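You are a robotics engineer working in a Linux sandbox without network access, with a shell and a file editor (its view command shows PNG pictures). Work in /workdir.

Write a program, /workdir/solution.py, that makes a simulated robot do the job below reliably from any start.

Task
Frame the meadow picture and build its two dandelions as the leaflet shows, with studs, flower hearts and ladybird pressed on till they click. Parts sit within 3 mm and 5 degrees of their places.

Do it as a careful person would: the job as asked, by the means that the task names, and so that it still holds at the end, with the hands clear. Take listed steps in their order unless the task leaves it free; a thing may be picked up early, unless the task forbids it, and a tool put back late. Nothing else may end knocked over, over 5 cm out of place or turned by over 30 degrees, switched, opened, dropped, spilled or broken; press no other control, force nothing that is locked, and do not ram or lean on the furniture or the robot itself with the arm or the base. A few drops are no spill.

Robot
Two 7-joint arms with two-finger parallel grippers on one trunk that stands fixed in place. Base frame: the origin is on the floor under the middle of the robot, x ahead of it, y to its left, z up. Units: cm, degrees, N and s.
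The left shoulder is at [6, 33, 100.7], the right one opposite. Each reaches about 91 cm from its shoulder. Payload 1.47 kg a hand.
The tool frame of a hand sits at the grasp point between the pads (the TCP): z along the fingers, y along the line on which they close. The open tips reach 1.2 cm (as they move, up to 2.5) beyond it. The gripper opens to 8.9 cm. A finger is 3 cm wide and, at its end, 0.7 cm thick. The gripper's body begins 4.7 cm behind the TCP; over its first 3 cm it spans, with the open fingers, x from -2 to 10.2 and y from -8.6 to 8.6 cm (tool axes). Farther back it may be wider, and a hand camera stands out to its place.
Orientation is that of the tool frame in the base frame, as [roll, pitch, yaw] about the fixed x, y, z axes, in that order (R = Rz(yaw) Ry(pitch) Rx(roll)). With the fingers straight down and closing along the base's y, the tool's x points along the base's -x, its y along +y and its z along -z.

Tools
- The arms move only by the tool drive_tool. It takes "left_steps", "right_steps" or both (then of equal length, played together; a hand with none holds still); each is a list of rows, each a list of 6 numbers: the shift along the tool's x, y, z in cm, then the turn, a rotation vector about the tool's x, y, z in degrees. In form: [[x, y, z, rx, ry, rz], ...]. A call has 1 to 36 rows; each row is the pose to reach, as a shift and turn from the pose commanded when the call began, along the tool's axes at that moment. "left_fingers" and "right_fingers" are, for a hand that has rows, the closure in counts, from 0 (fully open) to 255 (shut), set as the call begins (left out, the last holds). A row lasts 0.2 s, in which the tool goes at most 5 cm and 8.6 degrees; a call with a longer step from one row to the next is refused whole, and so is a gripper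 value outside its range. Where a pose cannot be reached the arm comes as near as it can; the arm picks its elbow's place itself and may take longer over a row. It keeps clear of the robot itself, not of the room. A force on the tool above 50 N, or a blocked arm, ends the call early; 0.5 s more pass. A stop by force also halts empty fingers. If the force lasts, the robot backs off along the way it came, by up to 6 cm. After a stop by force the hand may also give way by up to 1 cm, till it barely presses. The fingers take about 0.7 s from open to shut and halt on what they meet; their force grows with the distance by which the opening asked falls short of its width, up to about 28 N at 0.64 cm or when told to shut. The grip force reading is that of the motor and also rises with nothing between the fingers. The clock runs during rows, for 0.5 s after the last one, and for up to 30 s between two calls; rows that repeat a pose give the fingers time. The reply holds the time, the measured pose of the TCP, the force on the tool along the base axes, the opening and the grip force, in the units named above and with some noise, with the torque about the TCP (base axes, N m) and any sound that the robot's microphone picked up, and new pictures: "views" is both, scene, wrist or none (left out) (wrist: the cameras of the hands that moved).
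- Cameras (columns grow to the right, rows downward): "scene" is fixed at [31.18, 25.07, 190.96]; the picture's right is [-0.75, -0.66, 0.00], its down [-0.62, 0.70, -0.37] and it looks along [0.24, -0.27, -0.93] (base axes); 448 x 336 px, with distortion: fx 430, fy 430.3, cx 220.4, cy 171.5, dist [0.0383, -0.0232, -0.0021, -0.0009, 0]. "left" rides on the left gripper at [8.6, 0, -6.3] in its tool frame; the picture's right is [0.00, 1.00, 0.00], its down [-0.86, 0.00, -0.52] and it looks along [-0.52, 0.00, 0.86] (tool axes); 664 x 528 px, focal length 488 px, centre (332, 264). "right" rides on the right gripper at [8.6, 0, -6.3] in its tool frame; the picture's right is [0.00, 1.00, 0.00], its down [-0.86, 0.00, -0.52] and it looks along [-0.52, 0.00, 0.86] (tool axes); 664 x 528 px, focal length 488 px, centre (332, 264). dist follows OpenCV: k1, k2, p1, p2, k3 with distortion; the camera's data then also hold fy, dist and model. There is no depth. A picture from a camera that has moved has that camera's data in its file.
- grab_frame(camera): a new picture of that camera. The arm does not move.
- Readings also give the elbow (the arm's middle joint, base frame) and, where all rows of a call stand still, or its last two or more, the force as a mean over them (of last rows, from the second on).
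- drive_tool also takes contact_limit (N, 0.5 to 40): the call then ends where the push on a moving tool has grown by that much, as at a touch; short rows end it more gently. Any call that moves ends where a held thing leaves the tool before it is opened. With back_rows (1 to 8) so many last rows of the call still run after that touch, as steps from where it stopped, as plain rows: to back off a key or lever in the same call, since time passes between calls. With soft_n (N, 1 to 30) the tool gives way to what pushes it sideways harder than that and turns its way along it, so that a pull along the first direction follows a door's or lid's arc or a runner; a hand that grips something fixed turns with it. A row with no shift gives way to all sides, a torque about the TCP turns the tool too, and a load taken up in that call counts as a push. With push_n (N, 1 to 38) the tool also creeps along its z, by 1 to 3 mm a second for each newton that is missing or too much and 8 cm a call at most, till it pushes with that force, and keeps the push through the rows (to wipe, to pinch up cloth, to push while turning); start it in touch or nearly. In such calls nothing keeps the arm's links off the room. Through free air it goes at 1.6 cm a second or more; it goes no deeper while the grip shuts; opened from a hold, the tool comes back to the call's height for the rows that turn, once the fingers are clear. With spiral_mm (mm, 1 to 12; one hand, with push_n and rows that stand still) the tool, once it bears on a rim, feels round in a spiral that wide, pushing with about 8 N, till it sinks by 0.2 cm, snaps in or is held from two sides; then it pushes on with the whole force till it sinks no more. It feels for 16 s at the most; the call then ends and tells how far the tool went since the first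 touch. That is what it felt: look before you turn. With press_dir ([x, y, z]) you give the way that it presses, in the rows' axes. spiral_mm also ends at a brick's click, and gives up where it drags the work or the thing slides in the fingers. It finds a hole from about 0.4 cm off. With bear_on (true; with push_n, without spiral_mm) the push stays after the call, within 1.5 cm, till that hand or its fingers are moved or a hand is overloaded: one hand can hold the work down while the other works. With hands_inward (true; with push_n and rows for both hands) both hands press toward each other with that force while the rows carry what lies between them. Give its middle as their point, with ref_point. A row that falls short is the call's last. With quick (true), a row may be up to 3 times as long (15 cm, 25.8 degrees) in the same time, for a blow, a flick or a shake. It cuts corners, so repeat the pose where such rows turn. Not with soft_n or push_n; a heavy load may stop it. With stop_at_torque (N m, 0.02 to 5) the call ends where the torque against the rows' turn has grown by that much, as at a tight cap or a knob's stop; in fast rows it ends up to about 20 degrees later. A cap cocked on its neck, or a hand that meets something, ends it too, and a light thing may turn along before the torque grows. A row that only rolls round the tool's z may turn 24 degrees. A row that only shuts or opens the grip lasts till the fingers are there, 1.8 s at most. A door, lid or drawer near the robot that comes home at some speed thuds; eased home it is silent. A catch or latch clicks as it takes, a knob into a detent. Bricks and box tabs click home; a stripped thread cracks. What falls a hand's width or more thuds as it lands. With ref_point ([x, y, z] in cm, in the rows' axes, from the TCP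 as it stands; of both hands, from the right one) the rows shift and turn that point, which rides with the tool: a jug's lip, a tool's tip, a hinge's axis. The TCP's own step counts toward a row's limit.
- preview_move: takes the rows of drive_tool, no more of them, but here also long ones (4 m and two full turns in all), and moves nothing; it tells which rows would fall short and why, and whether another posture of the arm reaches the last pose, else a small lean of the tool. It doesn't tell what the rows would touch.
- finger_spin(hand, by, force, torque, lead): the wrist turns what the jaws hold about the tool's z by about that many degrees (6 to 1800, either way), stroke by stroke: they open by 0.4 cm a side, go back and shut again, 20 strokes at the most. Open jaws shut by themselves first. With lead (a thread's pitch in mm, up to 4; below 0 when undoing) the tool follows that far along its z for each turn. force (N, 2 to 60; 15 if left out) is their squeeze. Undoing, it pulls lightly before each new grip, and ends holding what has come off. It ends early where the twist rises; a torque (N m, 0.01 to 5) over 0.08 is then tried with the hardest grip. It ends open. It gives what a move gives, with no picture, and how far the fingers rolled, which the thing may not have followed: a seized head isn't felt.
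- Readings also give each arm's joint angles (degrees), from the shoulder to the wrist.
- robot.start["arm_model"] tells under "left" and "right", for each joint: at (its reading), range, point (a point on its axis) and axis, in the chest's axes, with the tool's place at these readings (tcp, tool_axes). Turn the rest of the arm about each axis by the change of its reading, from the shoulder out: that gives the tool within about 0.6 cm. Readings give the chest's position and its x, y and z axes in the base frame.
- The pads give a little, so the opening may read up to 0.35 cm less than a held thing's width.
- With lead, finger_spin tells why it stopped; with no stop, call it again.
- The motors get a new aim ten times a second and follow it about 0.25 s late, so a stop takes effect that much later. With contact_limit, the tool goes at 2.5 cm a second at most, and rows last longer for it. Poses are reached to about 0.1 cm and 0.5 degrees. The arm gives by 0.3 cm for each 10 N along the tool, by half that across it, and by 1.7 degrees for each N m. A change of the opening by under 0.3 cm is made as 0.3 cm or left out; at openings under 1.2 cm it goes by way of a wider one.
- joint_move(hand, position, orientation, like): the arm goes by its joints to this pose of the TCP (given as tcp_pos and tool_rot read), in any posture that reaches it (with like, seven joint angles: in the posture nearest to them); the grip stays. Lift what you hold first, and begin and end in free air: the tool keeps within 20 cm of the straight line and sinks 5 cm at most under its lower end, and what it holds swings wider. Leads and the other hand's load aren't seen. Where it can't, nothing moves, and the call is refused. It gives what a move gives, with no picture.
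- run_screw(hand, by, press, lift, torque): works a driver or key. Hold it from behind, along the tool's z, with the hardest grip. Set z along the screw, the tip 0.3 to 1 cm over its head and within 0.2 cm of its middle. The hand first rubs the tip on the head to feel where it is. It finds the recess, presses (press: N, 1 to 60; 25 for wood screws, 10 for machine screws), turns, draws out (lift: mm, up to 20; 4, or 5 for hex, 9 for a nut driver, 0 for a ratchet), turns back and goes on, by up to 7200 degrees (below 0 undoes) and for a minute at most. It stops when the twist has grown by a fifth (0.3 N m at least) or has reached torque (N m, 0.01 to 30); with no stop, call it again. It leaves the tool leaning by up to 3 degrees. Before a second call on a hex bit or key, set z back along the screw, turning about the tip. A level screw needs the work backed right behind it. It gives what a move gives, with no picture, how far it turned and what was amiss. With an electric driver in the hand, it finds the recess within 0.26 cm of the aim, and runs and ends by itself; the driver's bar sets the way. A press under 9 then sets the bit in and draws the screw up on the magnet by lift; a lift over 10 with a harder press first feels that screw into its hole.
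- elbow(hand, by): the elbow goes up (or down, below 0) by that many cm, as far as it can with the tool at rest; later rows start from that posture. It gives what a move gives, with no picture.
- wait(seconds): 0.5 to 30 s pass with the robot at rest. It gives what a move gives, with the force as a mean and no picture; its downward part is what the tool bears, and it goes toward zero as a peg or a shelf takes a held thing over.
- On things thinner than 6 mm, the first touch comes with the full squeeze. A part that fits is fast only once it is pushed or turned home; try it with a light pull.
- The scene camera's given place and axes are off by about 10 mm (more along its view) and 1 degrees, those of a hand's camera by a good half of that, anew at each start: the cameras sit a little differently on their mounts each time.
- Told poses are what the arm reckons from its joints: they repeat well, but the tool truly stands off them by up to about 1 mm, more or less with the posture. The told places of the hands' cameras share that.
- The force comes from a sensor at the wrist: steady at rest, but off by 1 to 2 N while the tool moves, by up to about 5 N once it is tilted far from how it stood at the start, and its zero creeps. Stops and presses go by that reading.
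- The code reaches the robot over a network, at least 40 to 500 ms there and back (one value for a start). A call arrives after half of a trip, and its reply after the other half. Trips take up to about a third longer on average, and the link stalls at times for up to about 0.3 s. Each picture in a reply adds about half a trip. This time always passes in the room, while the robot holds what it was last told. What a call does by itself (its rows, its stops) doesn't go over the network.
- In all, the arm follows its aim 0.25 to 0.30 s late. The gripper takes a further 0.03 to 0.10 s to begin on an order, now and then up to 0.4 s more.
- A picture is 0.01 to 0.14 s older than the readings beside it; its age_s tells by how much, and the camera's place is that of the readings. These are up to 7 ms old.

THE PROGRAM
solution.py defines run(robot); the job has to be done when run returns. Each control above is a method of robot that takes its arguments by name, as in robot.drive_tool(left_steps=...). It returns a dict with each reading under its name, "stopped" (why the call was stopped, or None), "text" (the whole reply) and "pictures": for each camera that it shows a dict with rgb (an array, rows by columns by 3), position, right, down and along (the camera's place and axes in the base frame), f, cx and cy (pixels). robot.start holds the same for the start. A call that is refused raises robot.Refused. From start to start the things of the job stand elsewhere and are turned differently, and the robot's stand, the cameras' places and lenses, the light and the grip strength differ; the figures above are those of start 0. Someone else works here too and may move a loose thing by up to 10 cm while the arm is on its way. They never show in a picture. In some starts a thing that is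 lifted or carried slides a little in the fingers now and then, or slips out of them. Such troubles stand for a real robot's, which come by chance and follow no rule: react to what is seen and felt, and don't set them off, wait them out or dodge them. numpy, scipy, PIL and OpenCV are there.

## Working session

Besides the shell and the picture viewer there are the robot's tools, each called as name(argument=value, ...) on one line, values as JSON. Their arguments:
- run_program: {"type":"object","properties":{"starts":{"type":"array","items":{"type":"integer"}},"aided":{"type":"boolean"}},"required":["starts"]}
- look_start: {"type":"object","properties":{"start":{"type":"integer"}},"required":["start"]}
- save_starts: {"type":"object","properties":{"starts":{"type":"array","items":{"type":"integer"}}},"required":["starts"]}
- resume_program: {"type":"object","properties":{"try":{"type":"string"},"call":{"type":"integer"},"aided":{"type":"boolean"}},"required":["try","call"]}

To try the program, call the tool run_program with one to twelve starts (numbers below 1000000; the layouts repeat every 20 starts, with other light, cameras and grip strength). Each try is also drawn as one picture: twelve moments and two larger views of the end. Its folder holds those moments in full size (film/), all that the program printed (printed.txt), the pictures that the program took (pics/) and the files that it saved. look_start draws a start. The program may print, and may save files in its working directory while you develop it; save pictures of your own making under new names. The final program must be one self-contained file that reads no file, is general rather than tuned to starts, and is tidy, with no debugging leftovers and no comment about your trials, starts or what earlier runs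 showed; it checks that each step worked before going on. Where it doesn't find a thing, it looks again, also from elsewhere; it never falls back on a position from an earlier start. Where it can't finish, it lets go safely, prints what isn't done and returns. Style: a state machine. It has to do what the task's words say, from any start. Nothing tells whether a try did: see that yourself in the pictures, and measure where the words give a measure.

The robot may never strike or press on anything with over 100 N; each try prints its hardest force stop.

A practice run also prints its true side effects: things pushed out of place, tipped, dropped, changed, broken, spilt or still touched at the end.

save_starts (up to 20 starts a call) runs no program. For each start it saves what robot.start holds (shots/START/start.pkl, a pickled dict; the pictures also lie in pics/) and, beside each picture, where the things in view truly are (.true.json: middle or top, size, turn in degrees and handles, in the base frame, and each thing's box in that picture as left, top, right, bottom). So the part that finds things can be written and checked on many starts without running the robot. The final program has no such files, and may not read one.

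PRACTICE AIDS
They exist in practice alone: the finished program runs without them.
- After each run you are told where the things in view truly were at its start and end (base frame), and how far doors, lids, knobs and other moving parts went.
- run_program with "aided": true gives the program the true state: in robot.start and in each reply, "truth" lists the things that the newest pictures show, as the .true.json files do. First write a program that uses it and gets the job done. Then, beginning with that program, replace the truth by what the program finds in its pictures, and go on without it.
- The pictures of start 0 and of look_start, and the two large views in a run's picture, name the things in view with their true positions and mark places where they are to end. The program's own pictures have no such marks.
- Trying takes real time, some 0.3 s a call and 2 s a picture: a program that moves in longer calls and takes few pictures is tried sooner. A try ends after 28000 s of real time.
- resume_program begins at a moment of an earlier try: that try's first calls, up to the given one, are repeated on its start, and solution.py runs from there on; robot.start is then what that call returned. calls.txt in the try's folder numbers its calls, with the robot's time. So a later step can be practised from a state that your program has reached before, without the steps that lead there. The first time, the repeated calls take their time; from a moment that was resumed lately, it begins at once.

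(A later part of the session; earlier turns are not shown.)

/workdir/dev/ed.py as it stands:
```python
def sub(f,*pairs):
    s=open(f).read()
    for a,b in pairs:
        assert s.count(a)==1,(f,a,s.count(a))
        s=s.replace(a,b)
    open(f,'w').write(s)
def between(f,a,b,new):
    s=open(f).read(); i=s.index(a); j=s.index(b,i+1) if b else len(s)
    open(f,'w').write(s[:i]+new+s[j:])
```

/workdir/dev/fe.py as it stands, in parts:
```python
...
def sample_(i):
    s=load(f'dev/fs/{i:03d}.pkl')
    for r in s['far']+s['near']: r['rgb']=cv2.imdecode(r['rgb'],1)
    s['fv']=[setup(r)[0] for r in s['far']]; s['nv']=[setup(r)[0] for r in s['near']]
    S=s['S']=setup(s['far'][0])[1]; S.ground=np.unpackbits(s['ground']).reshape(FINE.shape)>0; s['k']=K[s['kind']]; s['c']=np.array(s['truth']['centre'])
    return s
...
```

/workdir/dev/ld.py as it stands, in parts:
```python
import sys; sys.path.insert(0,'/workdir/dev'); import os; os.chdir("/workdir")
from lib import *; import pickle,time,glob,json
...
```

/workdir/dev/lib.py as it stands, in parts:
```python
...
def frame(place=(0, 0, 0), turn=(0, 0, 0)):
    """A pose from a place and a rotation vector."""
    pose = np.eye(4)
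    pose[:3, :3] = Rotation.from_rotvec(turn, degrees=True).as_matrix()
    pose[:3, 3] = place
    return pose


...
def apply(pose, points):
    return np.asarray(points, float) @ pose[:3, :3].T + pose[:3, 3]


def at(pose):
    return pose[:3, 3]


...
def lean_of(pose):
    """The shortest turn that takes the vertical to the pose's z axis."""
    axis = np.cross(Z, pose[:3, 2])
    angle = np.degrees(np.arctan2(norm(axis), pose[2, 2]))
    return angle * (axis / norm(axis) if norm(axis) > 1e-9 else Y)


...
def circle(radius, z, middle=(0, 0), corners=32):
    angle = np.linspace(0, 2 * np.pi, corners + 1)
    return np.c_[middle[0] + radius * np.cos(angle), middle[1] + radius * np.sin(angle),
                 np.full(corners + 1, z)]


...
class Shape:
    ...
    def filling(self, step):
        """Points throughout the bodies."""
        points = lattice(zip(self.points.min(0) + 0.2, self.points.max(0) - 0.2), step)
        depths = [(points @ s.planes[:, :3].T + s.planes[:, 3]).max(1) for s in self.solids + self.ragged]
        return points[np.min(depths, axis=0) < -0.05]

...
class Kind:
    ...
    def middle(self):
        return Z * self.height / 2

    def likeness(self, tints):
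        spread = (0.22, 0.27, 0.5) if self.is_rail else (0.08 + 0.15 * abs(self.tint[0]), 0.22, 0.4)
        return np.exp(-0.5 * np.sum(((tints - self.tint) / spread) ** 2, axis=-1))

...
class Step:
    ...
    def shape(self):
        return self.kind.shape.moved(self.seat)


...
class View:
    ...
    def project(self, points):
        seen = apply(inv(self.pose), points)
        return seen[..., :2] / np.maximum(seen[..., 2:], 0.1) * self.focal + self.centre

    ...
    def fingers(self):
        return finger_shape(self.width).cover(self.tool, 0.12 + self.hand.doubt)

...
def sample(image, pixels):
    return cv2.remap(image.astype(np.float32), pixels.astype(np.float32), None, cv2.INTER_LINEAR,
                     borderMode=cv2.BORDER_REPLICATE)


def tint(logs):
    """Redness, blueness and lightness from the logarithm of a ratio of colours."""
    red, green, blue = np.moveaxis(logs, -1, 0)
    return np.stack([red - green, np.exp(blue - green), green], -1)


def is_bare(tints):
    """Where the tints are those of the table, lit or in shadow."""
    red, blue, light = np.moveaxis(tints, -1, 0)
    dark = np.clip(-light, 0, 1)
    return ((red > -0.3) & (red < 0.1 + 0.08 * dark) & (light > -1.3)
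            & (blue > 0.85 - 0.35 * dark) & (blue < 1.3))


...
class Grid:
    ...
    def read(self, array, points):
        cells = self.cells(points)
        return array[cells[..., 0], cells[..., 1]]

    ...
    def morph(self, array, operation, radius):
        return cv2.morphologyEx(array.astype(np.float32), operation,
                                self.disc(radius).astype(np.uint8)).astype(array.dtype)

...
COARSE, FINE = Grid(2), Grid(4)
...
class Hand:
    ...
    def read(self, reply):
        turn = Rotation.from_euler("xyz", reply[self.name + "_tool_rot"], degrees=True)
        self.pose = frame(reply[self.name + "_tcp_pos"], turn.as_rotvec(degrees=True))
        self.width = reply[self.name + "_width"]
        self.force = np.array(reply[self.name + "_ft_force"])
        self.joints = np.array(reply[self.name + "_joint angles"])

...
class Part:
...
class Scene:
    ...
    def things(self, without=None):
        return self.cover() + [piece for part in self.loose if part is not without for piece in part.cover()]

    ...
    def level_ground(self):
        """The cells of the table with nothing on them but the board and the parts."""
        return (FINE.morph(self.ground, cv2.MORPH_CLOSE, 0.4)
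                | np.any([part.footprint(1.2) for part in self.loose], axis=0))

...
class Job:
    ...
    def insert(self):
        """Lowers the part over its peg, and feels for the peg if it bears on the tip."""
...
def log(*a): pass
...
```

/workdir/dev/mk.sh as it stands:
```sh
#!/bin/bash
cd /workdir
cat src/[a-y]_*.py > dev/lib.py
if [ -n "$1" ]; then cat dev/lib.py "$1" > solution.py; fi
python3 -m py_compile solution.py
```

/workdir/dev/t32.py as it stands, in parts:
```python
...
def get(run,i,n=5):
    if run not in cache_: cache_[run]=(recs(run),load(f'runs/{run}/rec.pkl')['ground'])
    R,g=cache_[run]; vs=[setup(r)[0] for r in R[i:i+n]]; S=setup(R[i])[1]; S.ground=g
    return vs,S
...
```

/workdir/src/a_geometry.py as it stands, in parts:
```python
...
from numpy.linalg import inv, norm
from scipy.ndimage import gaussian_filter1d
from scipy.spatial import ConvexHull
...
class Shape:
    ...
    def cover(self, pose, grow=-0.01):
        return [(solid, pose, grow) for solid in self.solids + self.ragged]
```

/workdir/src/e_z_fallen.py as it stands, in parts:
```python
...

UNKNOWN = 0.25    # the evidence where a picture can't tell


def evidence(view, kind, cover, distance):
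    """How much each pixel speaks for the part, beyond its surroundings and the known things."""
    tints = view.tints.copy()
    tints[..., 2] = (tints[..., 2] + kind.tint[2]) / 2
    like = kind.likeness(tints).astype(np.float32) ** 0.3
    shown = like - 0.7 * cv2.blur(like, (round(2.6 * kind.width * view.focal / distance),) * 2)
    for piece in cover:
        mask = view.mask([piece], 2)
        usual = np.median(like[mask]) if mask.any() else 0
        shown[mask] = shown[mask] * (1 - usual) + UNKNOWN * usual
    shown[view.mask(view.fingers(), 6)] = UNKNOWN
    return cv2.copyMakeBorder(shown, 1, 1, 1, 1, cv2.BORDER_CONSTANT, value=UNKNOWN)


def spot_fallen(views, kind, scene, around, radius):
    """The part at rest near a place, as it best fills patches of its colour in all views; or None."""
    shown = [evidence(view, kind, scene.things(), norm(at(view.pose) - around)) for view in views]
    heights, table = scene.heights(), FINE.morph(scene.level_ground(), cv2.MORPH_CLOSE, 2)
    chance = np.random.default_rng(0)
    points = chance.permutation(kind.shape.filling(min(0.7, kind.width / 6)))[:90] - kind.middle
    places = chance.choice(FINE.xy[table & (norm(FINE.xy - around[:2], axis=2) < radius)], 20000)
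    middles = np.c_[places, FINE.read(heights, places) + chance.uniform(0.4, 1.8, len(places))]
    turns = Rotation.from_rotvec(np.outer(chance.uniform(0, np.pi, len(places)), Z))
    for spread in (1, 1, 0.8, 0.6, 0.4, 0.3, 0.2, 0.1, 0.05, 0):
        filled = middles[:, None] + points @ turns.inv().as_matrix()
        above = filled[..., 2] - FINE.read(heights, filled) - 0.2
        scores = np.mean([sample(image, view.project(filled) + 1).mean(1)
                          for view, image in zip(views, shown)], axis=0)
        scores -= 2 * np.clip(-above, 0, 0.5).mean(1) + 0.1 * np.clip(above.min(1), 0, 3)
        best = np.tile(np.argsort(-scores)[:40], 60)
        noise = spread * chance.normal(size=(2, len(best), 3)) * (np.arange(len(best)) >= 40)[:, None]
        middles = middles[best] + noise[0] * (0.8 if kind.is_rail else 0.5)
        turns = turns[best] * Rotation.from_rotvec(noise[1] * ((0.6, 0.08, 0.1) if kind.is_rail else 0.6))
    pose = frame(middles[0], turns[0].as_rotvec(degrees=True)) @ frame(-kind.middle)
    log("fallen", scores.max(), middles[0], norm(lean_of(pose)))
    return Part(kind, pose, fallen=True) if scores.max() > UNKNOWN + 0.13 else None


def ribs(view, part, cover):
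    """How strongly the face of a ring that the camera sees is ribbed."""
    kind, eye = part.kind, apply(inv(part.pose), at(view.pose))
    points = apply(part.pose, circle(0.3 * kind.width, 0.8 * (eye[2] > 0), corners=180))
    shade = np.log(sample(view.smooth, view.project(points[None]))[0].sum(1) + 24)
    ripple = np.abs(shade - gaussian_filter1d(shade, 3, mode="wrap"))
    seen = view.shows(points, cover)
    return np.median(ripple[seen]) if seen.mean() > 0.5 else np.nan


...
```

```bash
cd /workdir && export OMP_NUM_THREADS=1 OPENBLAS_NUM_THREADS=1; time python3 dev/fe.py n; cat > dev/fs.py <<'E'
from fe import *
ims=[]
for i in map(int,sys.argv[1:]):
    s=sample_(i)
    for v in s['fv']:
        im=(255*(v.rgb/255.)**.8).astype(np.uint8); cv2.circle(im,tuple(np.rint(v.project(s['c'])).astype(int)),40,(255,0,255),1); cv2.putText(im,f"{i} {s['kind']}",(5,25),0,.8,(0,255,255),2)
        ims.append(cv2.resize(im,(498,396),interpolation=cv2.INTER_AREA))
while len(ims)%4: ims.append(ims[0]*0)
cv2.imwrite('v/s2.png',np.vstack([np.hstack(ims[i:i+4]) for i in range(0,len(ims),4)])[...,::-1])
E
python3 dev/fs.py 0 4 13 17 39 71
```

```text
 0 11:30      long rail         z3.4 t  9 | near BAD None                       | 1s fallen 0.35 [63.49, -2.35, 77.46] 47.6
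 2 11:44      stud              z2.4 t  0 | near BAD  0.0 dz -0.1 tilt  35 y  0 | 3s fallen 0.65 [68.59, -10.81, 76.69] 88.92 ; way [[84.0, 0.88, 35.0], [71.0, 0.81, 38.0], [66.0, 1.0, 3.0], [66.0, 0.8, 38.0]]
 3 11:51      brown heart       z1.9 t  0 | near BAD None                       | 1s fallen 0.37 [60.41, 3.63, 76.28] 111.96
 4 11:58      grey small ring   z1.6 t  0 | near BAD  0.7 dz  0.2 tilt  76 y  0 | 1s fallen 0.58 [63.0, 5.04, 75.78] 75.77 ; ribs [4.37]
 5 11:69      white wide ring   z3.4 t  0 | near BAD  0.8 dz  1.4 tilt  39 y  0 | 1s fallen 0.41 [58.11, -2.31, 78.79] 39.21 ; ribs [4.29, 2.36]
 6 11:76      calyx             z4.6 t  5 | near BAD  0.3 dz -0.2 tilt  68 y  0 | 1s fallen 0.62 [65.62, -3.0, 78.4] 67.73 ; ribs [9.37]
10 13:54      white wide ring   z2.1 t  0 | near BAD None                       | 1s fallen 0.3 [57.81, -6.85, 77.27] 31.83
15 13:96      calyx             z3.4 t  7 | near BAD  0.8 dz  0.8 tilt  73 y  0 | 1s fallen 0.62 [58.94, -7.47, 78.16] 72.59 ; ribs [6.29]
17 14:40      short rail        z4.0 t 14 | near BAD None                       | 1s fallen 0.32 [63.2, -7.28, 78.4] 22.53
19 14:55      white wide ring   z2.7 t 15 | near BAD None                       | 1s fallen 0.38 [56.99, -6.55, 77.36] 35.56
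21 14:69      grey small ring   z1.0 t158 | near BAD  0.5 dz  0.5 tilt 102 y  0 | 1s fallen 0.47 [58.3, -12.64, 75.48] 101.83 ; ribs [0.34]
22 14:76      stud              z5.7 t 14 | near BAD None                       | 1s fallen 0.35 [62.04, -7.97, 79.93] 84.79
25 15:43      short rail        z3.5 t 93 | near BAD None                       | 1s fallen 0.36 [60.13, 10.24, 77.3] 87.28
30 15:78      grey small ring   z0.4 t180 | near BAD  0.4 dz  1.1 tilt 126 y  0 | 1s fallen 0.57 [55.99, 17.72, 75.5] 53.77 ; ribs [0.61, 0.53]
31 15:85      orange small ring z1.9 t 10 | near BAD  0.3 dz  0.4 tilt  29 y  0 | 1s fallen 0.56 [63.07, 13.37, 76.33] 29.02 ; ribs [3.73, 1.63]
33 15:100     white wide ring   z3.1 t 24 | near BAD None                       | 1s fallen 0.37 [66.51, -0.65, 78.17] 81.75
34 18:75      yellow wide ring  z0.4 t180 | near BAD  0.1 dz  0.4 tilt 173 y  0 | 1s fallen 0.83 [64.73, 11.18, 74.78] 6.81 ; ribs [0.29, 0.29, 0.31]
36 18:89      yellow heart      z0.7 t  0 | near BAD  0.1 dz -0.3 tilt 180 y  0 | 3s fallen 0.84 [69.91, 17.82, 74.84] 3.21 ; way [[192.0, 0.94, 180.0], [165.0, 1.0, 1.0], [66.0, 0.66, 133.0], [60.0, 0.64, 132.0]]
37 18:96      grey small ring   z3.0 t  0 | near BAD None                       | 1s fallen 0.32 [59.88, 1.16, 77.39] 71.88
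38 18:104     orange small ring z3.0 t  0 | near BAD  0.7 dz  0.4 tilt  67 y  0 | 1s fallen 0.65 [57.6, -4.23, 77.36] 66.78 ; ribs [2.76]
39 18:111     brown heart       z3.7 t  0 | near BAD None                       | 1s fallen 0.35 [63.12, -5.84, 78.08] 64.12
41 7:35       short rail        z2.4 t 10 | near BAD None                       | 5s fallen 0.41 [65.68, -17.1, 76.71] 117.92 ; way [[-305.0, 0.39, 91.0], [-313.0, 0.28, 91.0], [-314.0, 0.31, 91.0], [-315.0, 0.29, 88.0]]
43 7:49       calyx             z1.3 t  0 | near BAD  1.1 dz  0.9 tilt  55 y  0 | 1s fallen 0.61 [53.95, 20.48, 76.18] 54.99 ; ribs [6.86]
45 7:63       grey small ring   z2.8 t 28 | near BAD None                       | 1s fallen 0.28 [57.7, -11.67, 77.22] 54.84
47 7:77       brown heart       z2.5 t180 | near BAD None                       | 3s fallen 0.42 [64.08, 7.82, 76.49] 57.51 ; way [[-60.0, 0.3, 82.0], [-65.0, 0.29, 88.0], [-67.0, 0.28, 40.0], [-68.0, 0.27, 45.0]]
48 7:84       yellow heart      z0.7 t  0 | near BAD  0.1 dz -0.3 tilt 178 y  0 | 3s fallen 0.84 [48.76, 20.65, 74.78] 4.26 ; way [[193.0, 0.96, 178.0], [154.0, 0.99, 1.0], [83.0, 0.71, 136.0], [63.0, 0.66, 135.0]]
49 8:38       short rail        z4.3 t 90 | near BAD None                       | 1s fallen 0.32 [62.72, 9.93, 79.56] 86.14
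51 8:60       white wide ring   z6.0 t  0 | near BAD  1.5 dz  0.4 tilt  70 y  0 | 1s fallen 0.38 [62.42, 11.19, 80.38] 69.98 ; ribs [1.37]
52 8:67       grey small ring   z3.9 t 19 | near BAD  1.1 dz  0.6 tilt  63 y  0 | 1s fallen 0.38 [71.4, 12.26, 78.54] 63.15 ; ribs [2.12]
71 034_1:43   short rail        z3.6 t  5 | near BAD None                       | 1s fallen 0.29 [59.11, -9.41, 77.4] 28.27
72 034_3:41   short rail        z0.9 t  0 | near BAD None                       | 4s fallen 0.53 [81.14, -33.21, 75.53] 102.96 ; way [[-198.0, 0.43, 177.0], [-201.0, 0.37, 177.0], [-203.0, 0.41, 177.0], [-214.0, 0.35, 88.0]]
73 034_4:44   long rail         z0.9 t180 | near BAD None                       | 5s fallen 0.48 [66.85, -21.52, 75.92] 76.74 ; way [[106.0, 0.58, 2.0], [100.0, 0.57, 179.0], [83.0, 0.56, 2.0], [39.0, 0.62, 178.0]]
74 034_2:146  brown heart       z0.7 t  0 | near BAD  0.0 dz -0.3 tilt 179 y  0 | 3s fallen 0.79 [65.98, 22.97, 74.79] 3.12 ; way [[184.0, 0.94, 179.0], [156.0, 1.0, 2.0], [57.0, 0.69, 42.0], [54.0, 0.64, 138.0]]
44 of 77 bad: 0 2 3 4 5 6 10 15 17 19 21 22 25 30 31 33 34 36 37 38 39 41 43 45 47 48 49 51 52 71 72 73 74
real	1m29.068s
user	2m46.293s
sys	0m7.932s
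```

View /workdir/v/s2.png

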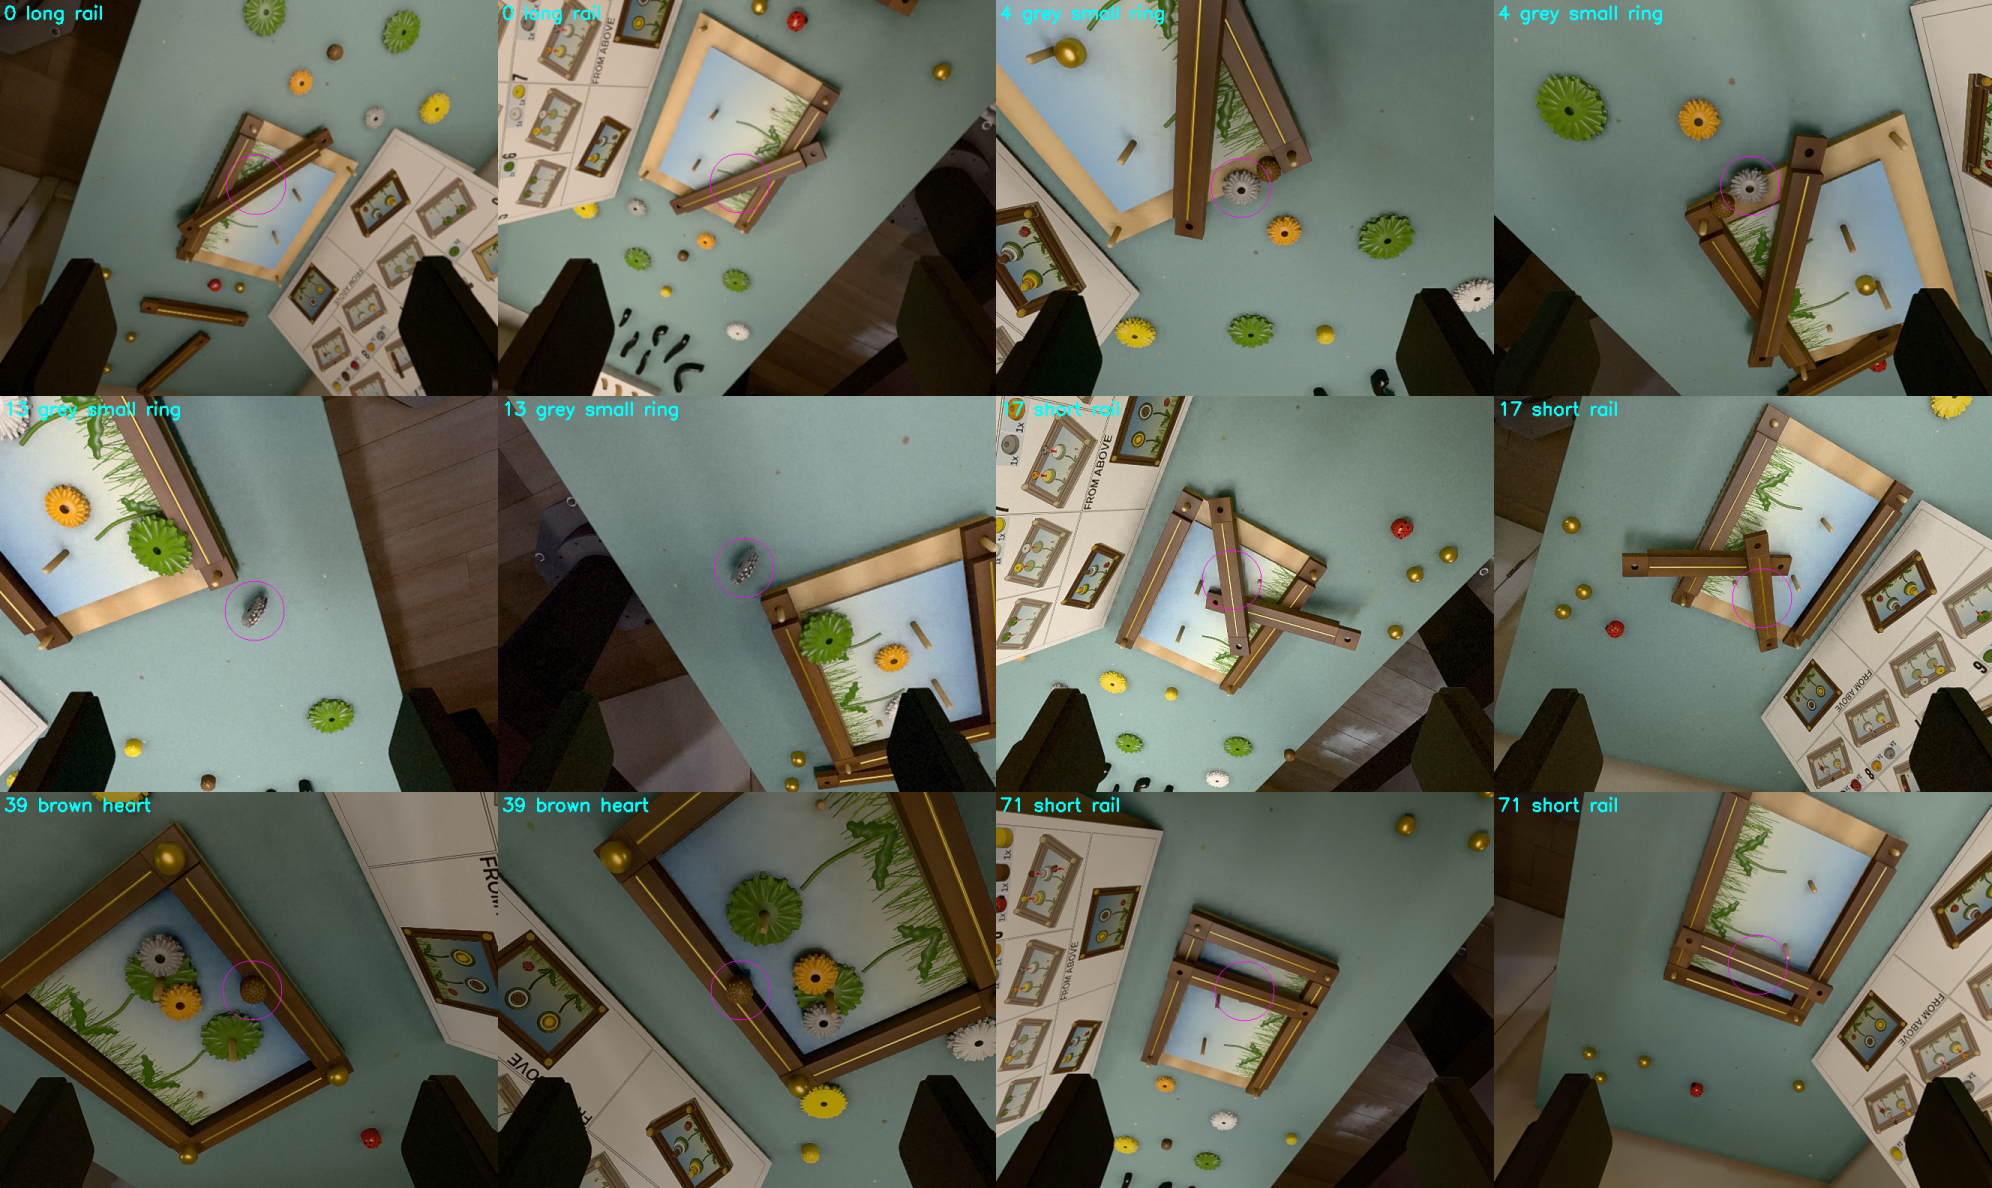

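```bash
cd /workdir && rm -rf src_old5 && cp -r src src_old5 && cat dev/ed.py && cat > /tmp/e1.py <<'E'
import sys; sys.path.insert(0,'/workdir/dev')
from ed import *
f='/workdir/src/e_z_fallen.py'
s=open(f).read()
a=s.index('UNKNOWN = 0.25'); b=s.index('def ribs(')
s=s[:a]+'''def evidence(view, kind, scene, distance):
    """How much each pixel speaks for the part or against it, given the table and the known things."""
    tints = view.tints.copy()
    tints[..., 2] = (tints[..., 2] + kind.tint[2]) / 2
    like = kind.likeness(tints).astype(np.float32) ** 0.3
    shown = like - 0.7 * cv2.blur(like, (round(2.6 * kind.width * view.focal / distance),) * 2) - 0.25
    for piece in scene.things():
        mask = view.mask([piece], 2)
        shown[mask] *= 1 - (np.median(like[mask]) if mask.any() else 0)
    shown[view.mask(view.fingers(), 6)] = 0
    return cv2.copyMakeBorder(shown, 1, 1, 1, 1, cv2.BORDER_CONSTANT, value=0)


def spot_fallen(views, kind, scene, around, radius):
    """The part at rest near a place, as it best fills patches of its colour in all views; or None."""
    shown = [evidence(view, kind, scene, norm(at(view.pose) - around)) for view in views]
    heights, table = scene.heights(), FINE.morph(scene.level_ground(), cv2.MORPH_CLOSE, 2)
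    chance = np.random.default_rng(0)
    points = chance.permutation(kind.shape.filling(min(0.7, kind.width / 6)))[:120] - kind.middle

    def spread_of(pixels):
        pixels = pixels - pixels.mean(-2, keepdims=True)
        return np.sqrt(np.linalg.det(np.swapaxes(pixels, -1, -2) @ pixels))

    def score(middles, turns):
        filled = middles[:, None] + points @ turns.inv().as_matrix()
        above = filled[..., 2] - FINE.read(heights, filled) - 0.2
        on_table, total = FINE.read(table, filled), 0
        for view, image in zip(views, shown):
            pixels = view.project(filled)
            scale = norm(middles - at(view.pose), axis=1) / view.focal
            area = spread_of(pixels) * scale ** 2 / spread_of(points[:, :2])
            values = sample(image, pixels + 1)
            total += area * np.where(on_table, values, np.minimum(values, 0)).mean(1) / len(views)
        return total - 2 * np.clip(-above, 0, 0.5).mean(1) - P[0] * np.clip(above.min(1), 0, 3) - P[1] * above.mean(1)

    cells = table & (norm(FINE.xy - around[:2], axis=2) < radius)
    places = np.c_[FINE.xy[cells], heights[cells] + kind.middle[2]]
    odds = np.mean([sample(cv2.blur(image, (7, 7)), view.project(places)[:, None] .reshape(1, -1, 2)[:, :32000] + 1) for view, image in zip(views, shown)], axis=0) if 0 else None
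    tops = np.dstack([FINE.xy, heights + kind.middle[2]])
    odds = np.mean([sample(image, view.project(tops) + 1) for view, image in zip(views, shown)], axis=0)
    odds = odds[cells].clip(0) + 0.01
    middles = chance.choice(tops[cells], 8000, p=odds / odds.sum()) + np.outer(chance.exponential(0.5, 8000), Z)
    turns = Rotation.from_rotvec(np.outer(chance.uniform(0, np.pi, len(middles)), Z))
    for spread, count in ((1.3, 200), (1, 150), (1, 100), (0.8, 60), (0.6, 40), (0.4, 30), (0.3, 20), (0.2, 20), (0.1, 20), (0.05, 20)):
        best = np.resize(np.argsort(-score(middles, turns))[:count], 2000)
        noise = spread * chance.normal(size=(2, len(best), 3)) * (np.arange(len(best)) >= count)[:, None]
        noise *= chance.uniform(0, 1.5, (2, len(best), 3))
        turns = turns[best] * Rotation.from_rotvec(noise[1] * ((0.6, 0.1, 0.1) if kind.is_rail else 0.6))
        middles = middles[best] + (turns.apply(noise[0] * (2, 0.6, 0.6)) if kind.is_rail else noise[0] * 0.5)
    scores = score(middles, turns)
    best = scores.argmax()
    pose = frame(middles[best], turns[best].as_rotvec(degrees=True)) @ frame(-kind.middle)
    log("fallen", scores.max(), middles[best], norm(lean_of(pose)))
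    return Part(kind, pose, fallen=True) if scores.max() > P[2] else None

import os
P = eval(os.environ.get("P", "(0.25, 0.03, -1)"))

'''+s[b:]
s=s.replace('''    places = np.c_[FINE.xy[cells], heights[cells] + kind.middle[2]]
    odds = np.mean([sample(cv2.blur(image, (7, 7)), view.project(places)[:, None] .reshape(1, -1, 2)[:, :32000] + 1) for view, image in zip(views, shown)], axis=0) if 0 else None
''','')
open(f,'w').write(s)
E
python3 /tmp/e1.py; dev/mk.sh; export OMP_NUM_THREADS=1 OPENBLAS_NUM_THREADS=1; time python3 dev/fe.py fa
```

```text
def sub(f,*pairs):
    s=open(f).read()
    for a,b in pairs:
        assert s.count(a)==1,(f,a,s.count(a))
        s=s.replace(a,b)
    open(f,'w').write(s)
def between(f,a,b,new):
    s=open(f).read(); i=s.index(a); j=s.index(b,i+1) if b else len(s)
    open(f,'w').write(s[:i]+new+s[j:])
 0 11:30      long rail         z3.4 t  9 | far BAD 13.6 dz -1.3 tilt   0 y 34 | 1s fallen 0.04 [75.12, -8.46, 76.14] 0.47
 1 11:37      short rail        z1.7 t 11 | far ok   2.6 dz -0.3 tilt   4 y -1 | 1s fallen 0.14 [58.95, -24.96, 75.4] 3.74
 2 11:44      stud              z2.4 t  0 | far ok   0.1 dz  0.0 tilt   1 y  0 | 1s fallen 0.25 [68.65, -10.81, 76.44] 0.99
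 3 11:51      brown heart       z1.9 t  0 | far ok   0.1 dz  0.1 tilt   1 y  0 | 1s fallen 0.16 [60.3, 3.66, 76.0] 0.79
 4 11:58      grey small ring   z1.6 t  0 | far ok   0.1 dz  0.2 tilt   4 y  0 | 1s fallen 0.17 [63.07, 4.36, 75.79] 4.08
 5 11:69      white wide ring   z3.4 t  0 | far ok   0.3 dz  0.2 tilt   6 y  0 | 1s fallen 0.09 [58.62, -2.68, 77.58] 6.3
 6 11:76      calyx             z4.6 t  5 | far BAD  3.2 dz  0.5 tilt 166 y  0 | 1s fallen 0.2 [62.94, -4.32, 79.05] 165.92
 7 11:83      stud              z2.4 t  0 | far ok   0.1 dz  0.0 tilt   0 y  0 | 1s fallen 0.28 [64.27, -7.85, 76.44] 0.43
 8 13:40      short rail        z0.9 t  0 | far ok   2.5 dz  0.1 tilt   4 y -0 | 1s fallen 0.23 [54.81, -15.77, 74.96] 4.38
 9 13:47      calyx             z2.9 t 17 | far ok   0.1 dz  0.0 tilt  16 y  0 | 1s fallen 0.26 [55.16, 8.8, 76.92] 16.37
10 13:54      white wide ring   z2.1 t  0 | far BAD 16.5 dz -1.6 tilt   1 y  0 | 1s fallen 0.04 [55.85, -20.32, 74.49] 0.74
11 13:61      stud              z3.3 t  0 | far ok   0.1 dz -0.0 tilt   0 y  0 | 1s fallen 0.31 [62.48, -4.66, 77.26] 0.37
12 13:68      orange small ring z2.1 t  0 | far ok   0.1 dz  0.1 tilt   2 y  0 | 1s fallen 0.37 [60.35, 3.47, 76.22] 2.15
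13 13:75      grey small ring   z1.7 t 90 | far BAD 15.7 dz  0.5 tilt   1 y  0 | 1s fallen 0.03 [57.06, 3.71, 76.19] 0.84
14 13:82      stud              z2.4 t  0 | far ok   0.0 dz  0.0 tilt   1 y  0 | 1s fallen 0.33 [57.17, -0.22, 76.43] 0.65
15 13:96      calyx             z3.4 t  7 | far ok   0.1 dz -0.1 tilt   7 y  0 | 1s fallen 0.32 [58.77, -8.09, 77.34] 7.4
16 14:33      short rail        z3.9 t  0 | far ok   2.6 dz  0.0 tilt   3 y -1 | 1s fallen 0.07 [50.94, -4.29, 77.95] 3.12
17 14:40      short rail        z4.0 t 14 | far BAD  4.7 dz -1.5 tilt  39 y 49 | 1s fallen -0.0 [61.64, -9.74, 76.47] 39.13
18 14:48      calyx             z0.4 t  0 | far ok   0.1 dz  0.1 tilt   1 y  0 | 1s fallen 0.39 [64.68, 20.25, 74.49] 0.87
19 14:55      white wide ring   z2.7 t 15 | far ok   0.9 dz -0.5 tilt   3 y  0 | 1s fallen 0.06 [56.64, -6.88, 76.24] 2.57
20 14:62      stud              z0.7 t  0 | far ok   0.0 dz  0.0 tilt   2 y  0 | 1s fallen 0.42 [44.26, 0.42, 74.73] 1.53
21 14:69      grey small ring   z1.0 t158 | far ok   0.2 dz -0.4 tilt 170 y  0 | 1s fallen 0.22 [58.41, -13.3, 74.63] 170.42
22 14:76      stud              z5.7 t 14 | far ok   0.0 dz -0.1 tilt   1 y  0 | 1s fallen 0.08 [61.54, -5.32, 79.62] 1.02
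23 14:83      yellow heart      z2.5 t180 | far ok   0.0 dz  0.2 tilt 157 y  0 | 1s fallen 0.32 [66.38, 7.17, 76.67] 156.5
24 14:90      yellow wide ring  z2.1 t  0 | far ok   0.2 dz  0.1 tilt   2 y  0 | 1s fallen 0.27 [65.01, 10.21, 76.21] 1.7
25 15:43      short rail        z3.5 t 93 | far ok   0.3 dz -0.5 tilt  26 y  3 | 1s fallen 0.04 [60.33, 10.4, 76.96] 25.95
26 15:50      stud              z2.4 t  0 | far ok   0.0 dz  0.0 tilt   1 y  0 | 1s fallen 0.28 [53.31, 5.68, 76.44] 1.36
27 15:57      stud              z0.9 t 90 | far ok   0.0 dz  0.3 tilt  64 y  0 | 1s fallen 0.29 [57.97, -12.41, 75.18] 64.25
28 15:64      stud              z0.7 t180 | far ok   0.2 dz  0.1 tilt 152 y  0 | 1s fallen 0.2 [55.43, -13.24, 74.85] 152.24
29 15:71      calyx             z2.1 t  0 | far ok   0.2 dz  0.1 tilt   1 y  0 | 1s fallen 0.36 [62.27, -5.96, 76.19] 1.08
30 15:78      grey small ring   z0.4 t180 | far ok   0.1 dz  0.4 tilt  13 y  0 | 1s fallen 0.29 [56.43, 17.45, 74.77] 12.65
31 15:85      orange small ring z1.9 t 10 | far ok   0.3 dz -0.2 tilt   3 y  0 | 1s fallen 0.25 [63.07, 13.36, 75.71] 3.2
32 15:92      stud              z2.4 t  0 | far ok   0.0 dz  0.0 tilt   1 y  0 | 1s fallen 0.28 [53.48, 0.74, 76.42] 0.58
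33 15:100     white wide ring   z3.1 t 24 | far ok   0.2 dz -0.0 tilt  24 y  0 | 1s fallen 0.09 [65.96, -0.32, 77.07] 23.54
34 18:75      yellow wide ring  z0.4 t180 | far ok   0.1 dz  0.2 tilt   3 y  0 | 1s fallen 0.51 [64.75, 11.21, 74.63] 3.05
35 18:82      white wide ring   z0.4 t  0 | far ok   0.1 dz  0.2 tilt   2 y  0 | 1s fallen 0.31 [49.49, 10.83, 74.6] 2.2
36 18:89      yellow heart      z0.7 t  0 | far ok   0.1 dz  0.2 tilt  13 y  0 | 1s fallen 0.8 [69.92, 17.88, 74.91] 12.69
37 18:96      grey small ring   z3.0 t  0 | far BAD  6.4 dz -0.8 tilt   1 y  0 | 1s fallen 0.06 [53.15, 2.17, 76.23] 0.54
38 18:104     orange small ring z3.0 t  0 | far ok   0.1 dz  0.1 tilt   3 y  0 | 1s fallen 0.29 [57.98, -3.55, 77.15] 3.38
39 18:111     brown heart       z3.7 t  0 | far ok   0.2 dz  0.1 tilt   2 y  0 | 1s fallen 0.02 [63.32, -5.86, 77.83] 1.76
40 7:28       long rail         z0.9 t  0 | far ok   0.1 dz  0.1 tilt   4 y  1 | 1s fallen 0.23 [46.96, -0.24, 74.99] 4.13
41 7:35       short rail        z2.4 t 10 | far BAD 11.2 dz -0.2 tilt   4 y 37 | 1s fallen 0.08 [70.2, -3.89, 76.18] 4.26
42 7:42       short rail        z1.9 t  8 | far ok   2.7 dz -0.6 tilt  15 y  2 | 1s fallen 0.16 [46.22, -19.27, 75.33] 14.64
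43 7:49       calyx             z1.3 t  0 | far ok   0.3 dz  0.1 tilt   2 y  0 | 1s fallen 0.23 [53.9, 19.64, 75.36] 2.39
44 7:56       stud              z3.7 t  0 | far ok   0.1 dz  0.1 tilt   3 y  0 | 1s fallen 0.12 [53.64, -4.23, 77.76] 2.88
45 7:63       grey small ring   z2.8 t 28 | far BAD 19.5 dz -1.5 tilt  40 y  0 | 1s fallen 0.16 [73.72, -13.45, 75.31] 39.97
46 7:70       stud              z0.7 t180 | far ok   0.2 dz  0.1 tilt 166 y  0 | 1s fallen 0.35 [49.43, -15.28, 74.85] 165.92
47 7:77       brown heart       z2.5 t180 | far BAD 11.7 dz -0.3 tilt  24 y  0 | 1s fallen 0.14 [69.78, -4.39, 76.24] 23.71
48 7:84       yellow heart      z0.7 t  0 | far ok   0.1 dz  0.1 tilt   3 y  0 | 1s fallen 0.55 [48.79, 20.62, 74.76] 2.54
49 8:38       short rail        z4.3 t 90 | far ok   3.1 dz -2.2 tilt   2 y  8 | 1s fallen 0.01 [61.45, 12.95, 76.09] 1.62
50 8:45       orange small ring z2.1 t  0 | far ok   0.1 dz  0.2 tilt   4 y  0 | 1s fallen 0.28 [62.98, 1.8, 76.33] 4.22
51 8:60       white wide ring   z6.0 t  0 | far BAD 23.4 dz -4.6 tilt  27 y  0 | 1s fallen 0.12 [80.51, 24.54, 75.4] 27.1
52 8:67       grey small ring   z3.9 t 19 | far ok   0.2 dz  0.3 tilt  12 y  0 | 1s fallen 0.09 [70.53, 12.09, 78.24] 11.6
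53 8:74       stud              z0.7 t180 | far ok   0.0 dz  0.1 tilt 165 y  0 | 1s fallen 0.43 [47.3, -16.6, 74.8] 165.32
54 8:81       brown heart       z1.9 t  0 | far ok   0.3 dz  0.1 tilt   0 y  0 | 1s fallen 0.15 [56.5, 14.2, 76.02] 0.3
55 8:89       yellow wide ring  z0.4 t  0 | far ok   0.1 dz  0.2 tilt   1 y  0 | 1s fallen 0.47 [60.31, 17.37, 74.56] 0.94
56 8:96       calyx             z1.5 t 23 | far ok   0.3 dz -0.7 tilt 166 y  0 | 1s fallen 0.4 [68.41, 16.92, 74.84] 166.15
57 033_0:46   short rail        z0.9 t  0 | far ok   0.1 dz  0.0 tilt   1 y -0 | 1s fallen 0.25 [75.77, -31.14, 74.92] 0.71
58 033_12:27  long rail         z0.9 t  0 | far ok   0.2 dz  0.1 tilt   1 y  1 | 1s fallen 0.25 [47.12, -17.16, 74.95] 1.42
59 033_16:56  stud              z0.7 t  0 | far ok   0.0 dz  0.0 tilt   1 y  0 | 1s fallen 0.48 [45.11, -13.25, 74.75] 0.56
60 029_15:3   short rail        z1.3 t 90 | far ok   0.4 dz -0.2 tilt 167 y -1 | 1s fallen 0.26 [44.17, -23.41, 75.07] 166.74
61 029_15:10  long rail         z1.3 t 90 | far ok   0.1 dz  0.1 tilt  30 y -0 | 1s fallen 0.19 [43.86, 51.06, 75.35] 29.99
62 029_15:18  brown heart       z1.0 t 90 | far ok   0.1 dz -0.2 tilt   6 y  0 | 1s fallen 0.35 [46.34, 20.76, 74.82] 5.52
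63 029_15:25  stud              z0.7 t180 | far ok   0.1 dz  0.1 tilt 169 y  0 | 1s fallen 0.54 [66.11, -23.71, 74.8] 168.96
64 029_15:32  orange small ring z0.4 t  0 | far ok   0.1 dz  0.2 tilt   6 y  0 | 1s fallen 0.54 [56.45, 23.21, 74.61] 5.89
65 027_14:0   stud              z0.7 t180 | far ok   0.0 dz  0.3 tilt  36 y  0 | 1s fallen 0.2 [40.2, -8.93, 75.03] 36.31
66 027_14:5   yellow wide ring  z2.4 t 90 | far ok   1.5 dz -1.9 tilt   1 y  0 | 1s fallen 0.03 [71.29, 26.47, 74.48] 1.04
67 027_14:10  white wide ring   z0.4 t  0 | far ok   0.9 dz  0.3 tilt   6 y  0 | 1s fallen 0.04 [43.73, 37.79, 74.7] 6.24
68 027_14:15  orange small ring z0.4 t  0 | far ok   0.0 dz  0.1 tilt   2 y  0 | 1s fallen 0.49 [74.02, 38.28, 74.53] 2.47
69 027_14:20  grey small ring   z0.4 t  0 | far ok   0.0 dz  0.2 tilt   4 y  0 | 1s fallen 0.27 [70.18, 43.77, 74.58] 4.46
70 027_14:25  yellow heart      z0.7 t180 | far ok   0.1 dz  0.4 tilt  21 y  0 | 1s fallen 0.41 [59.96, 18.94, 75.05] 21.44
71 034_1:43   short rail        z3.6 t  5 | far ok   0.3 dz -0.9 tilt   3 y -0 | 1s fallen 0.01 [58.89, -9.77, 76.72] 2.93
72 034_3:41   short rail        z0.9 t  0 | far ok   2.7 dz -0.0 tilt   0 y  0 | 1s fallen 0.22 [81.68, -32.99, 74.86] 0.06
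73 034_4:44   long rail         z0.9 t180 | far ok   1.8 dz  0.2 tilt 170 y -0 | 1s fallen 0.13 [66.62, -21.27, 75.11] 169.72
74 034_2:146  brown heart       z0.7 t  0 | far ok   0.0 dz  0.1 tilt   2 y  0 | 1s fallen 0.48 [65.92, 23.0, 74.77] 1.65
75 035_9:65   stud              z0.7 t180 | far ok   0.2 dz  0.3 tilt  25 y  0 | 1s fallen 0.29 [40.5, -38.57, 74.98] 25.27
76 035_9:95   stud              z0.9 t 86 | far ok   0.1 dz -0.1 tilt   8 y  0 | 1s fallen 0.48 [40.14, -42.86, 74.82] 7.53
67 of 77 bad: 0 6 10 13 17 37 41 45 47 51
real	0m35.727s
user	1m5.968s
sys	0m3.147s
```

```bash
cd /workdir && cat > dev/fs.py <<'E'
from fe import *
ims=[]
key='nv' if sys.argv[1]=='n' else 'fv'
for i in map(int,sys.argv[2:]):
    s=sample_(i)
    for v in s[key][:2]:
        im=(255*(v.rgb/255.)**.8).astype(np.uint8); e=lib.evidence(v,s['k'],s['S'],norm(at(v.pose)-s['c']))[1:-1,1:-1]
        e=np.dstack([np.clip(128+e*400,0,255),np.clip(128+abs(e)*0+e*200,0,255),np.clip(128-e*200,0,255)]).astype(np.uint8)
        for x in (im,e):
            cv2.circle(x,tuple(np.rint(v.project(s['c'])).astype(int)),50,(255,0,255),1); cv2.putText(x,f"{i} {s['kind']}",(5,25),0,.8,(0,255,255),2)
            ims.append(cv2.resize(x,(465,370),interpolation=cv2.INTER_AREA))
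while len(ims)%4: ims.append(ims[0]*0)
cv2.imwrite('v/s2.png',np.vstack([np.hstack(ims[i:i+4]) for i in range(0,len(ims),4)])[...,::-1])
E
python3 dev/fs.py f 0 41 10 47
```

```text
(no output)
```

View /workdir/v/s2.png

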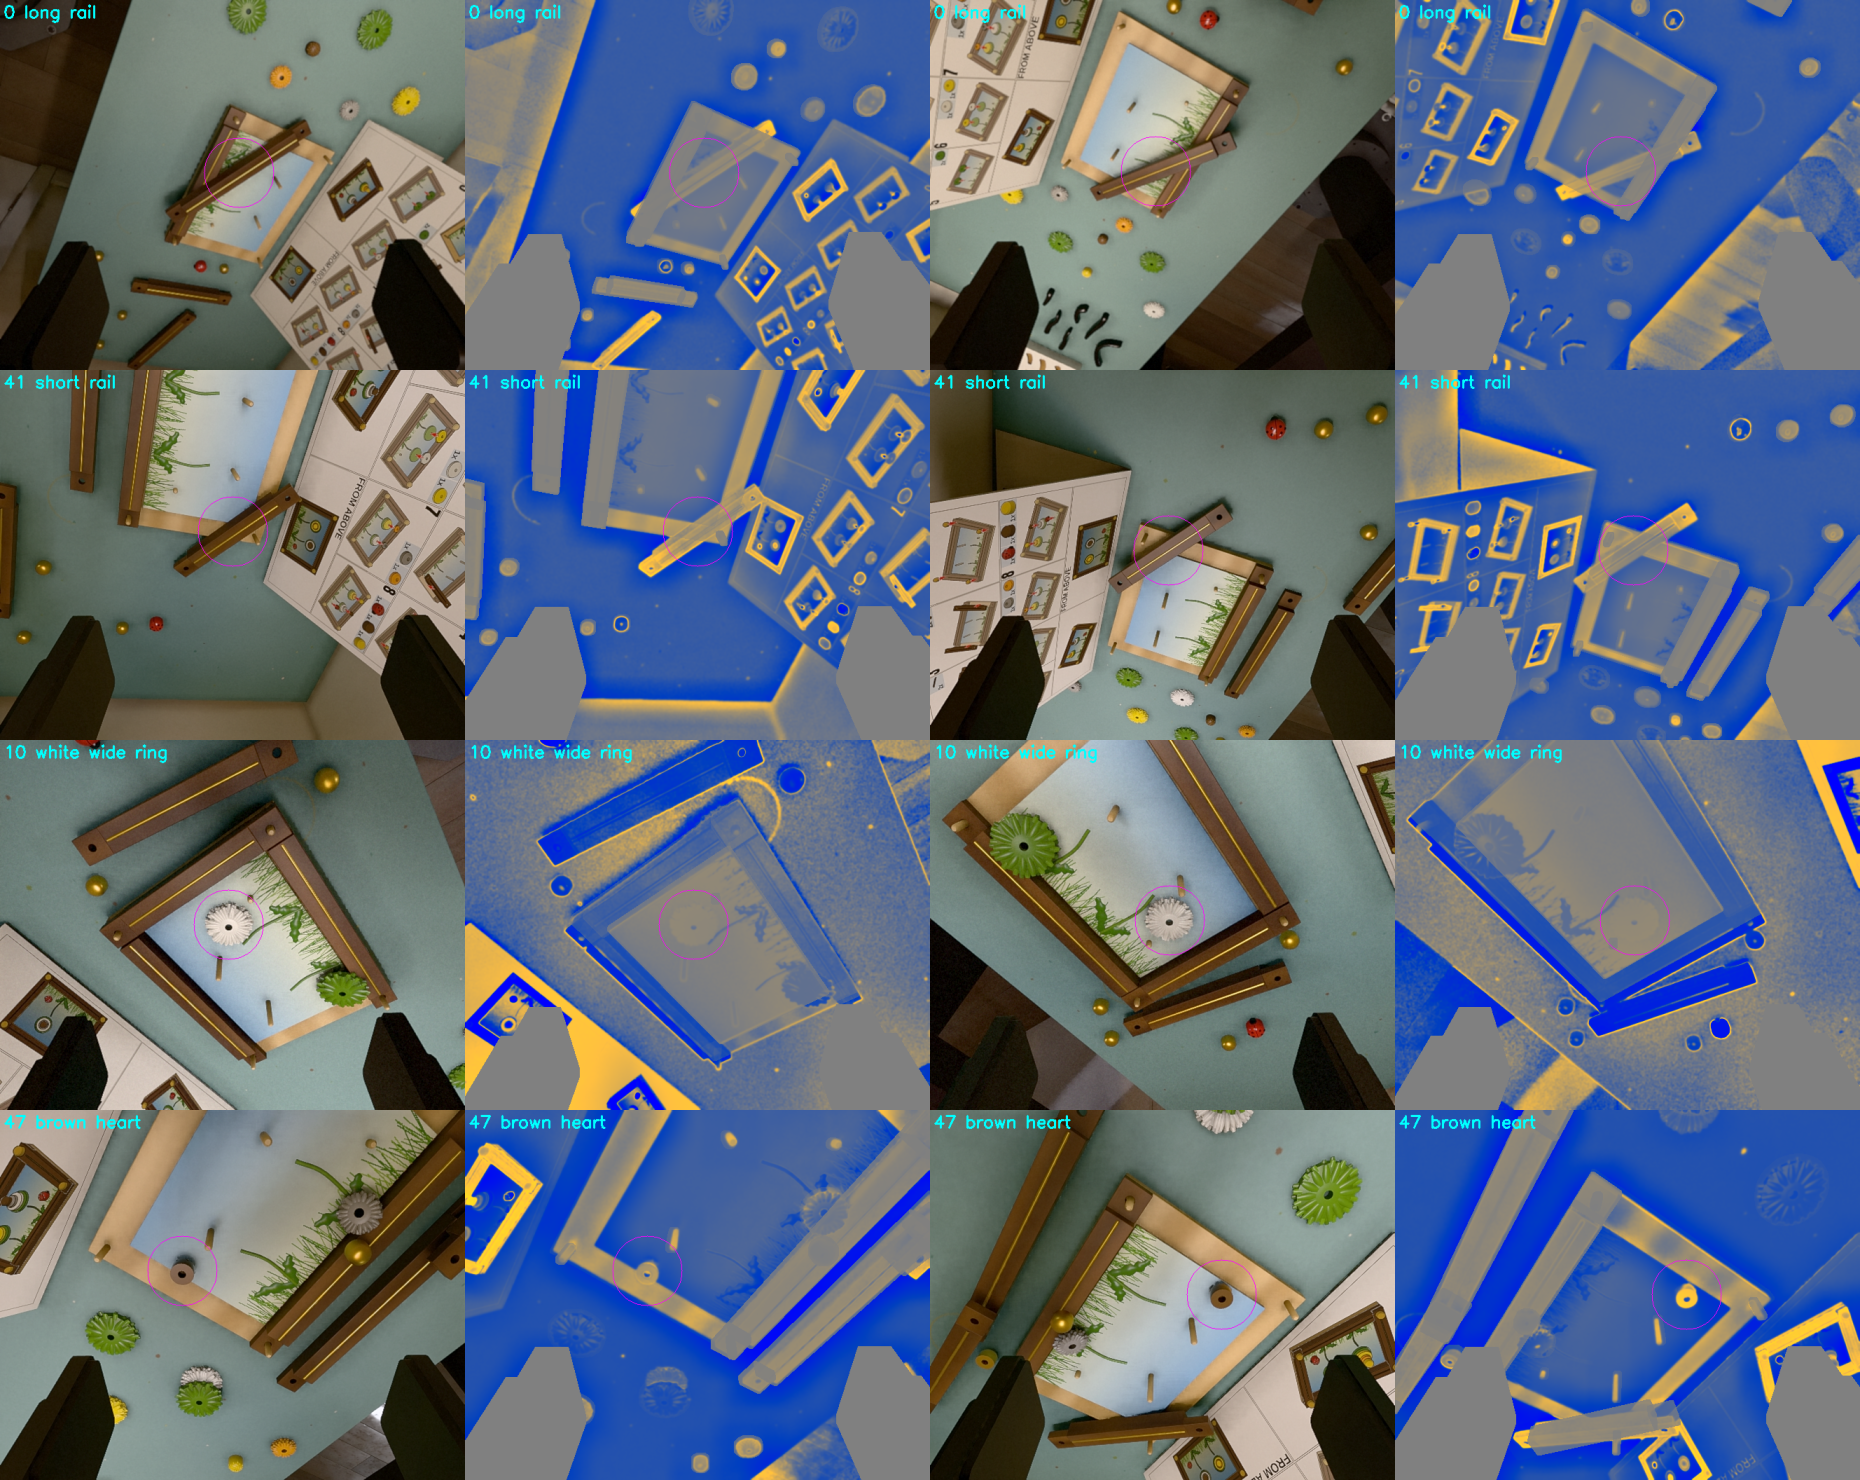

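```bash
cd /workdir && cat > /tmp/e1.py <<'E'
import sys; sys.path.insert(0,'/workdir/dev')
from ed import *
f='/workdir/src/e_z_fallen.py'
between(f,'def evidence(','def spot_fallen','''def evidence(view, kind, cover, distance):
    """How much more each pixel looks like the part than like its surroundings or a known thing."""
    tints = view.tints

    def alike(other):
        return np.exp(-0.5 * np.sum(((tints - other) / np.multiply(P[3], P[4])) ** 2, axis=-1))

    window = round(3 * kind.width * view.focal / distance / 4)
    around = median_filter(tints[2::4, 2::4], (window, window, 1))
    usual = np.maximum(alike(cv2.resize(around, tuple(view.size))), np.maximum(is_bare(tints) * P[6], 0.3))
    free = ~view.mask(view.fingers(), 6)
    known = free.copy()
    for piece in cover[::-1]:
        own = view.mask([piece], 0) & free
        if own.any():
            usual = np.maximum(usual, view.mask([piece], 3) * alike(np.median(tints[own], axis=0)))
        free &= ~own
    like = kind.likeness(tints + (kind.tint - tints) * Z / 2) ** P[5]
    return np.pad((like - usual) * known, 1)


''')
sub(f,('evidence(view, kind, scene, norm','evidence(view, kind, scene.things(), norm'),('"(0.25, 0.03, -1)"','"(0.4, 0.05, -1, (0.1,0.15,0.35),1,0.3,0.7)"'))
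sub('/workdir/src/a_geometry.py',('import gaussian_filter1d','import gaussian_filter1d, median_filter'))
sub('/workdir/dev/fs.py',("s['k'],s['S'],","s['k'],s['S'].things(),"),('e*400','e*200'),('e*200,0,255),np.clip(128-e*200','e*100,0,255),np.clip(128-e*100'))
E
python3 /tmp/e1.py; dev/mk.sh; export OMP_NUM_THREADS=1 OPENBLAS_NUM_THREADS=1; time python3 dev/fe.py f; python3 dev/fs.py f 0 41 10 47
```

```text
 6 11:76      calyx             z4.6 t  5 | far BAD  3.6 dz  1.0 tilt  25 y  0 | 5s fallen 0.31 [62.48, -4.26, 79.65] 25.03
10 13:54      white wide ring   z2.1 t  0 | far BAD  5.1 dz  0.1 tilt   0 y  0 | 4s fallen 0.4 [55.97, -6.69, 76.19] 0.24
13 13:75      grey small ring   z1.7 t 90 | far BAD 14.9 dz  0.6 tilt   5 y  0 | 3s fallen 0.26 [54.85, 3.72, 76.29] 5.34
47 7:77       brown heart       z2.5 t180 | far BAD 19.7 dz  0.1 tilt   6 y  0 | 2s fallen 0.44 [47.5, -4.88, 76.6] 6.26
52 8:67       grey small ring   z3.9 t 19 | far BAD 11.2 dz -2.5 tilt  43 y  0 | 3s fallen 0.25 [75.75, 21.74, 75.43] 42.52
62 029_15:18  brown heart       z1.0 t 90 | far BAD 24.2 dz  1.8 tilt  38 y  0 | 2s fallen 0.52 [46.43, -3.45, 76.8] 38.4
71 of 77 bad: 6 10 13 47 52 62
real	1m43.806s
user	3m18.464s
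sys	0m5.021s
```

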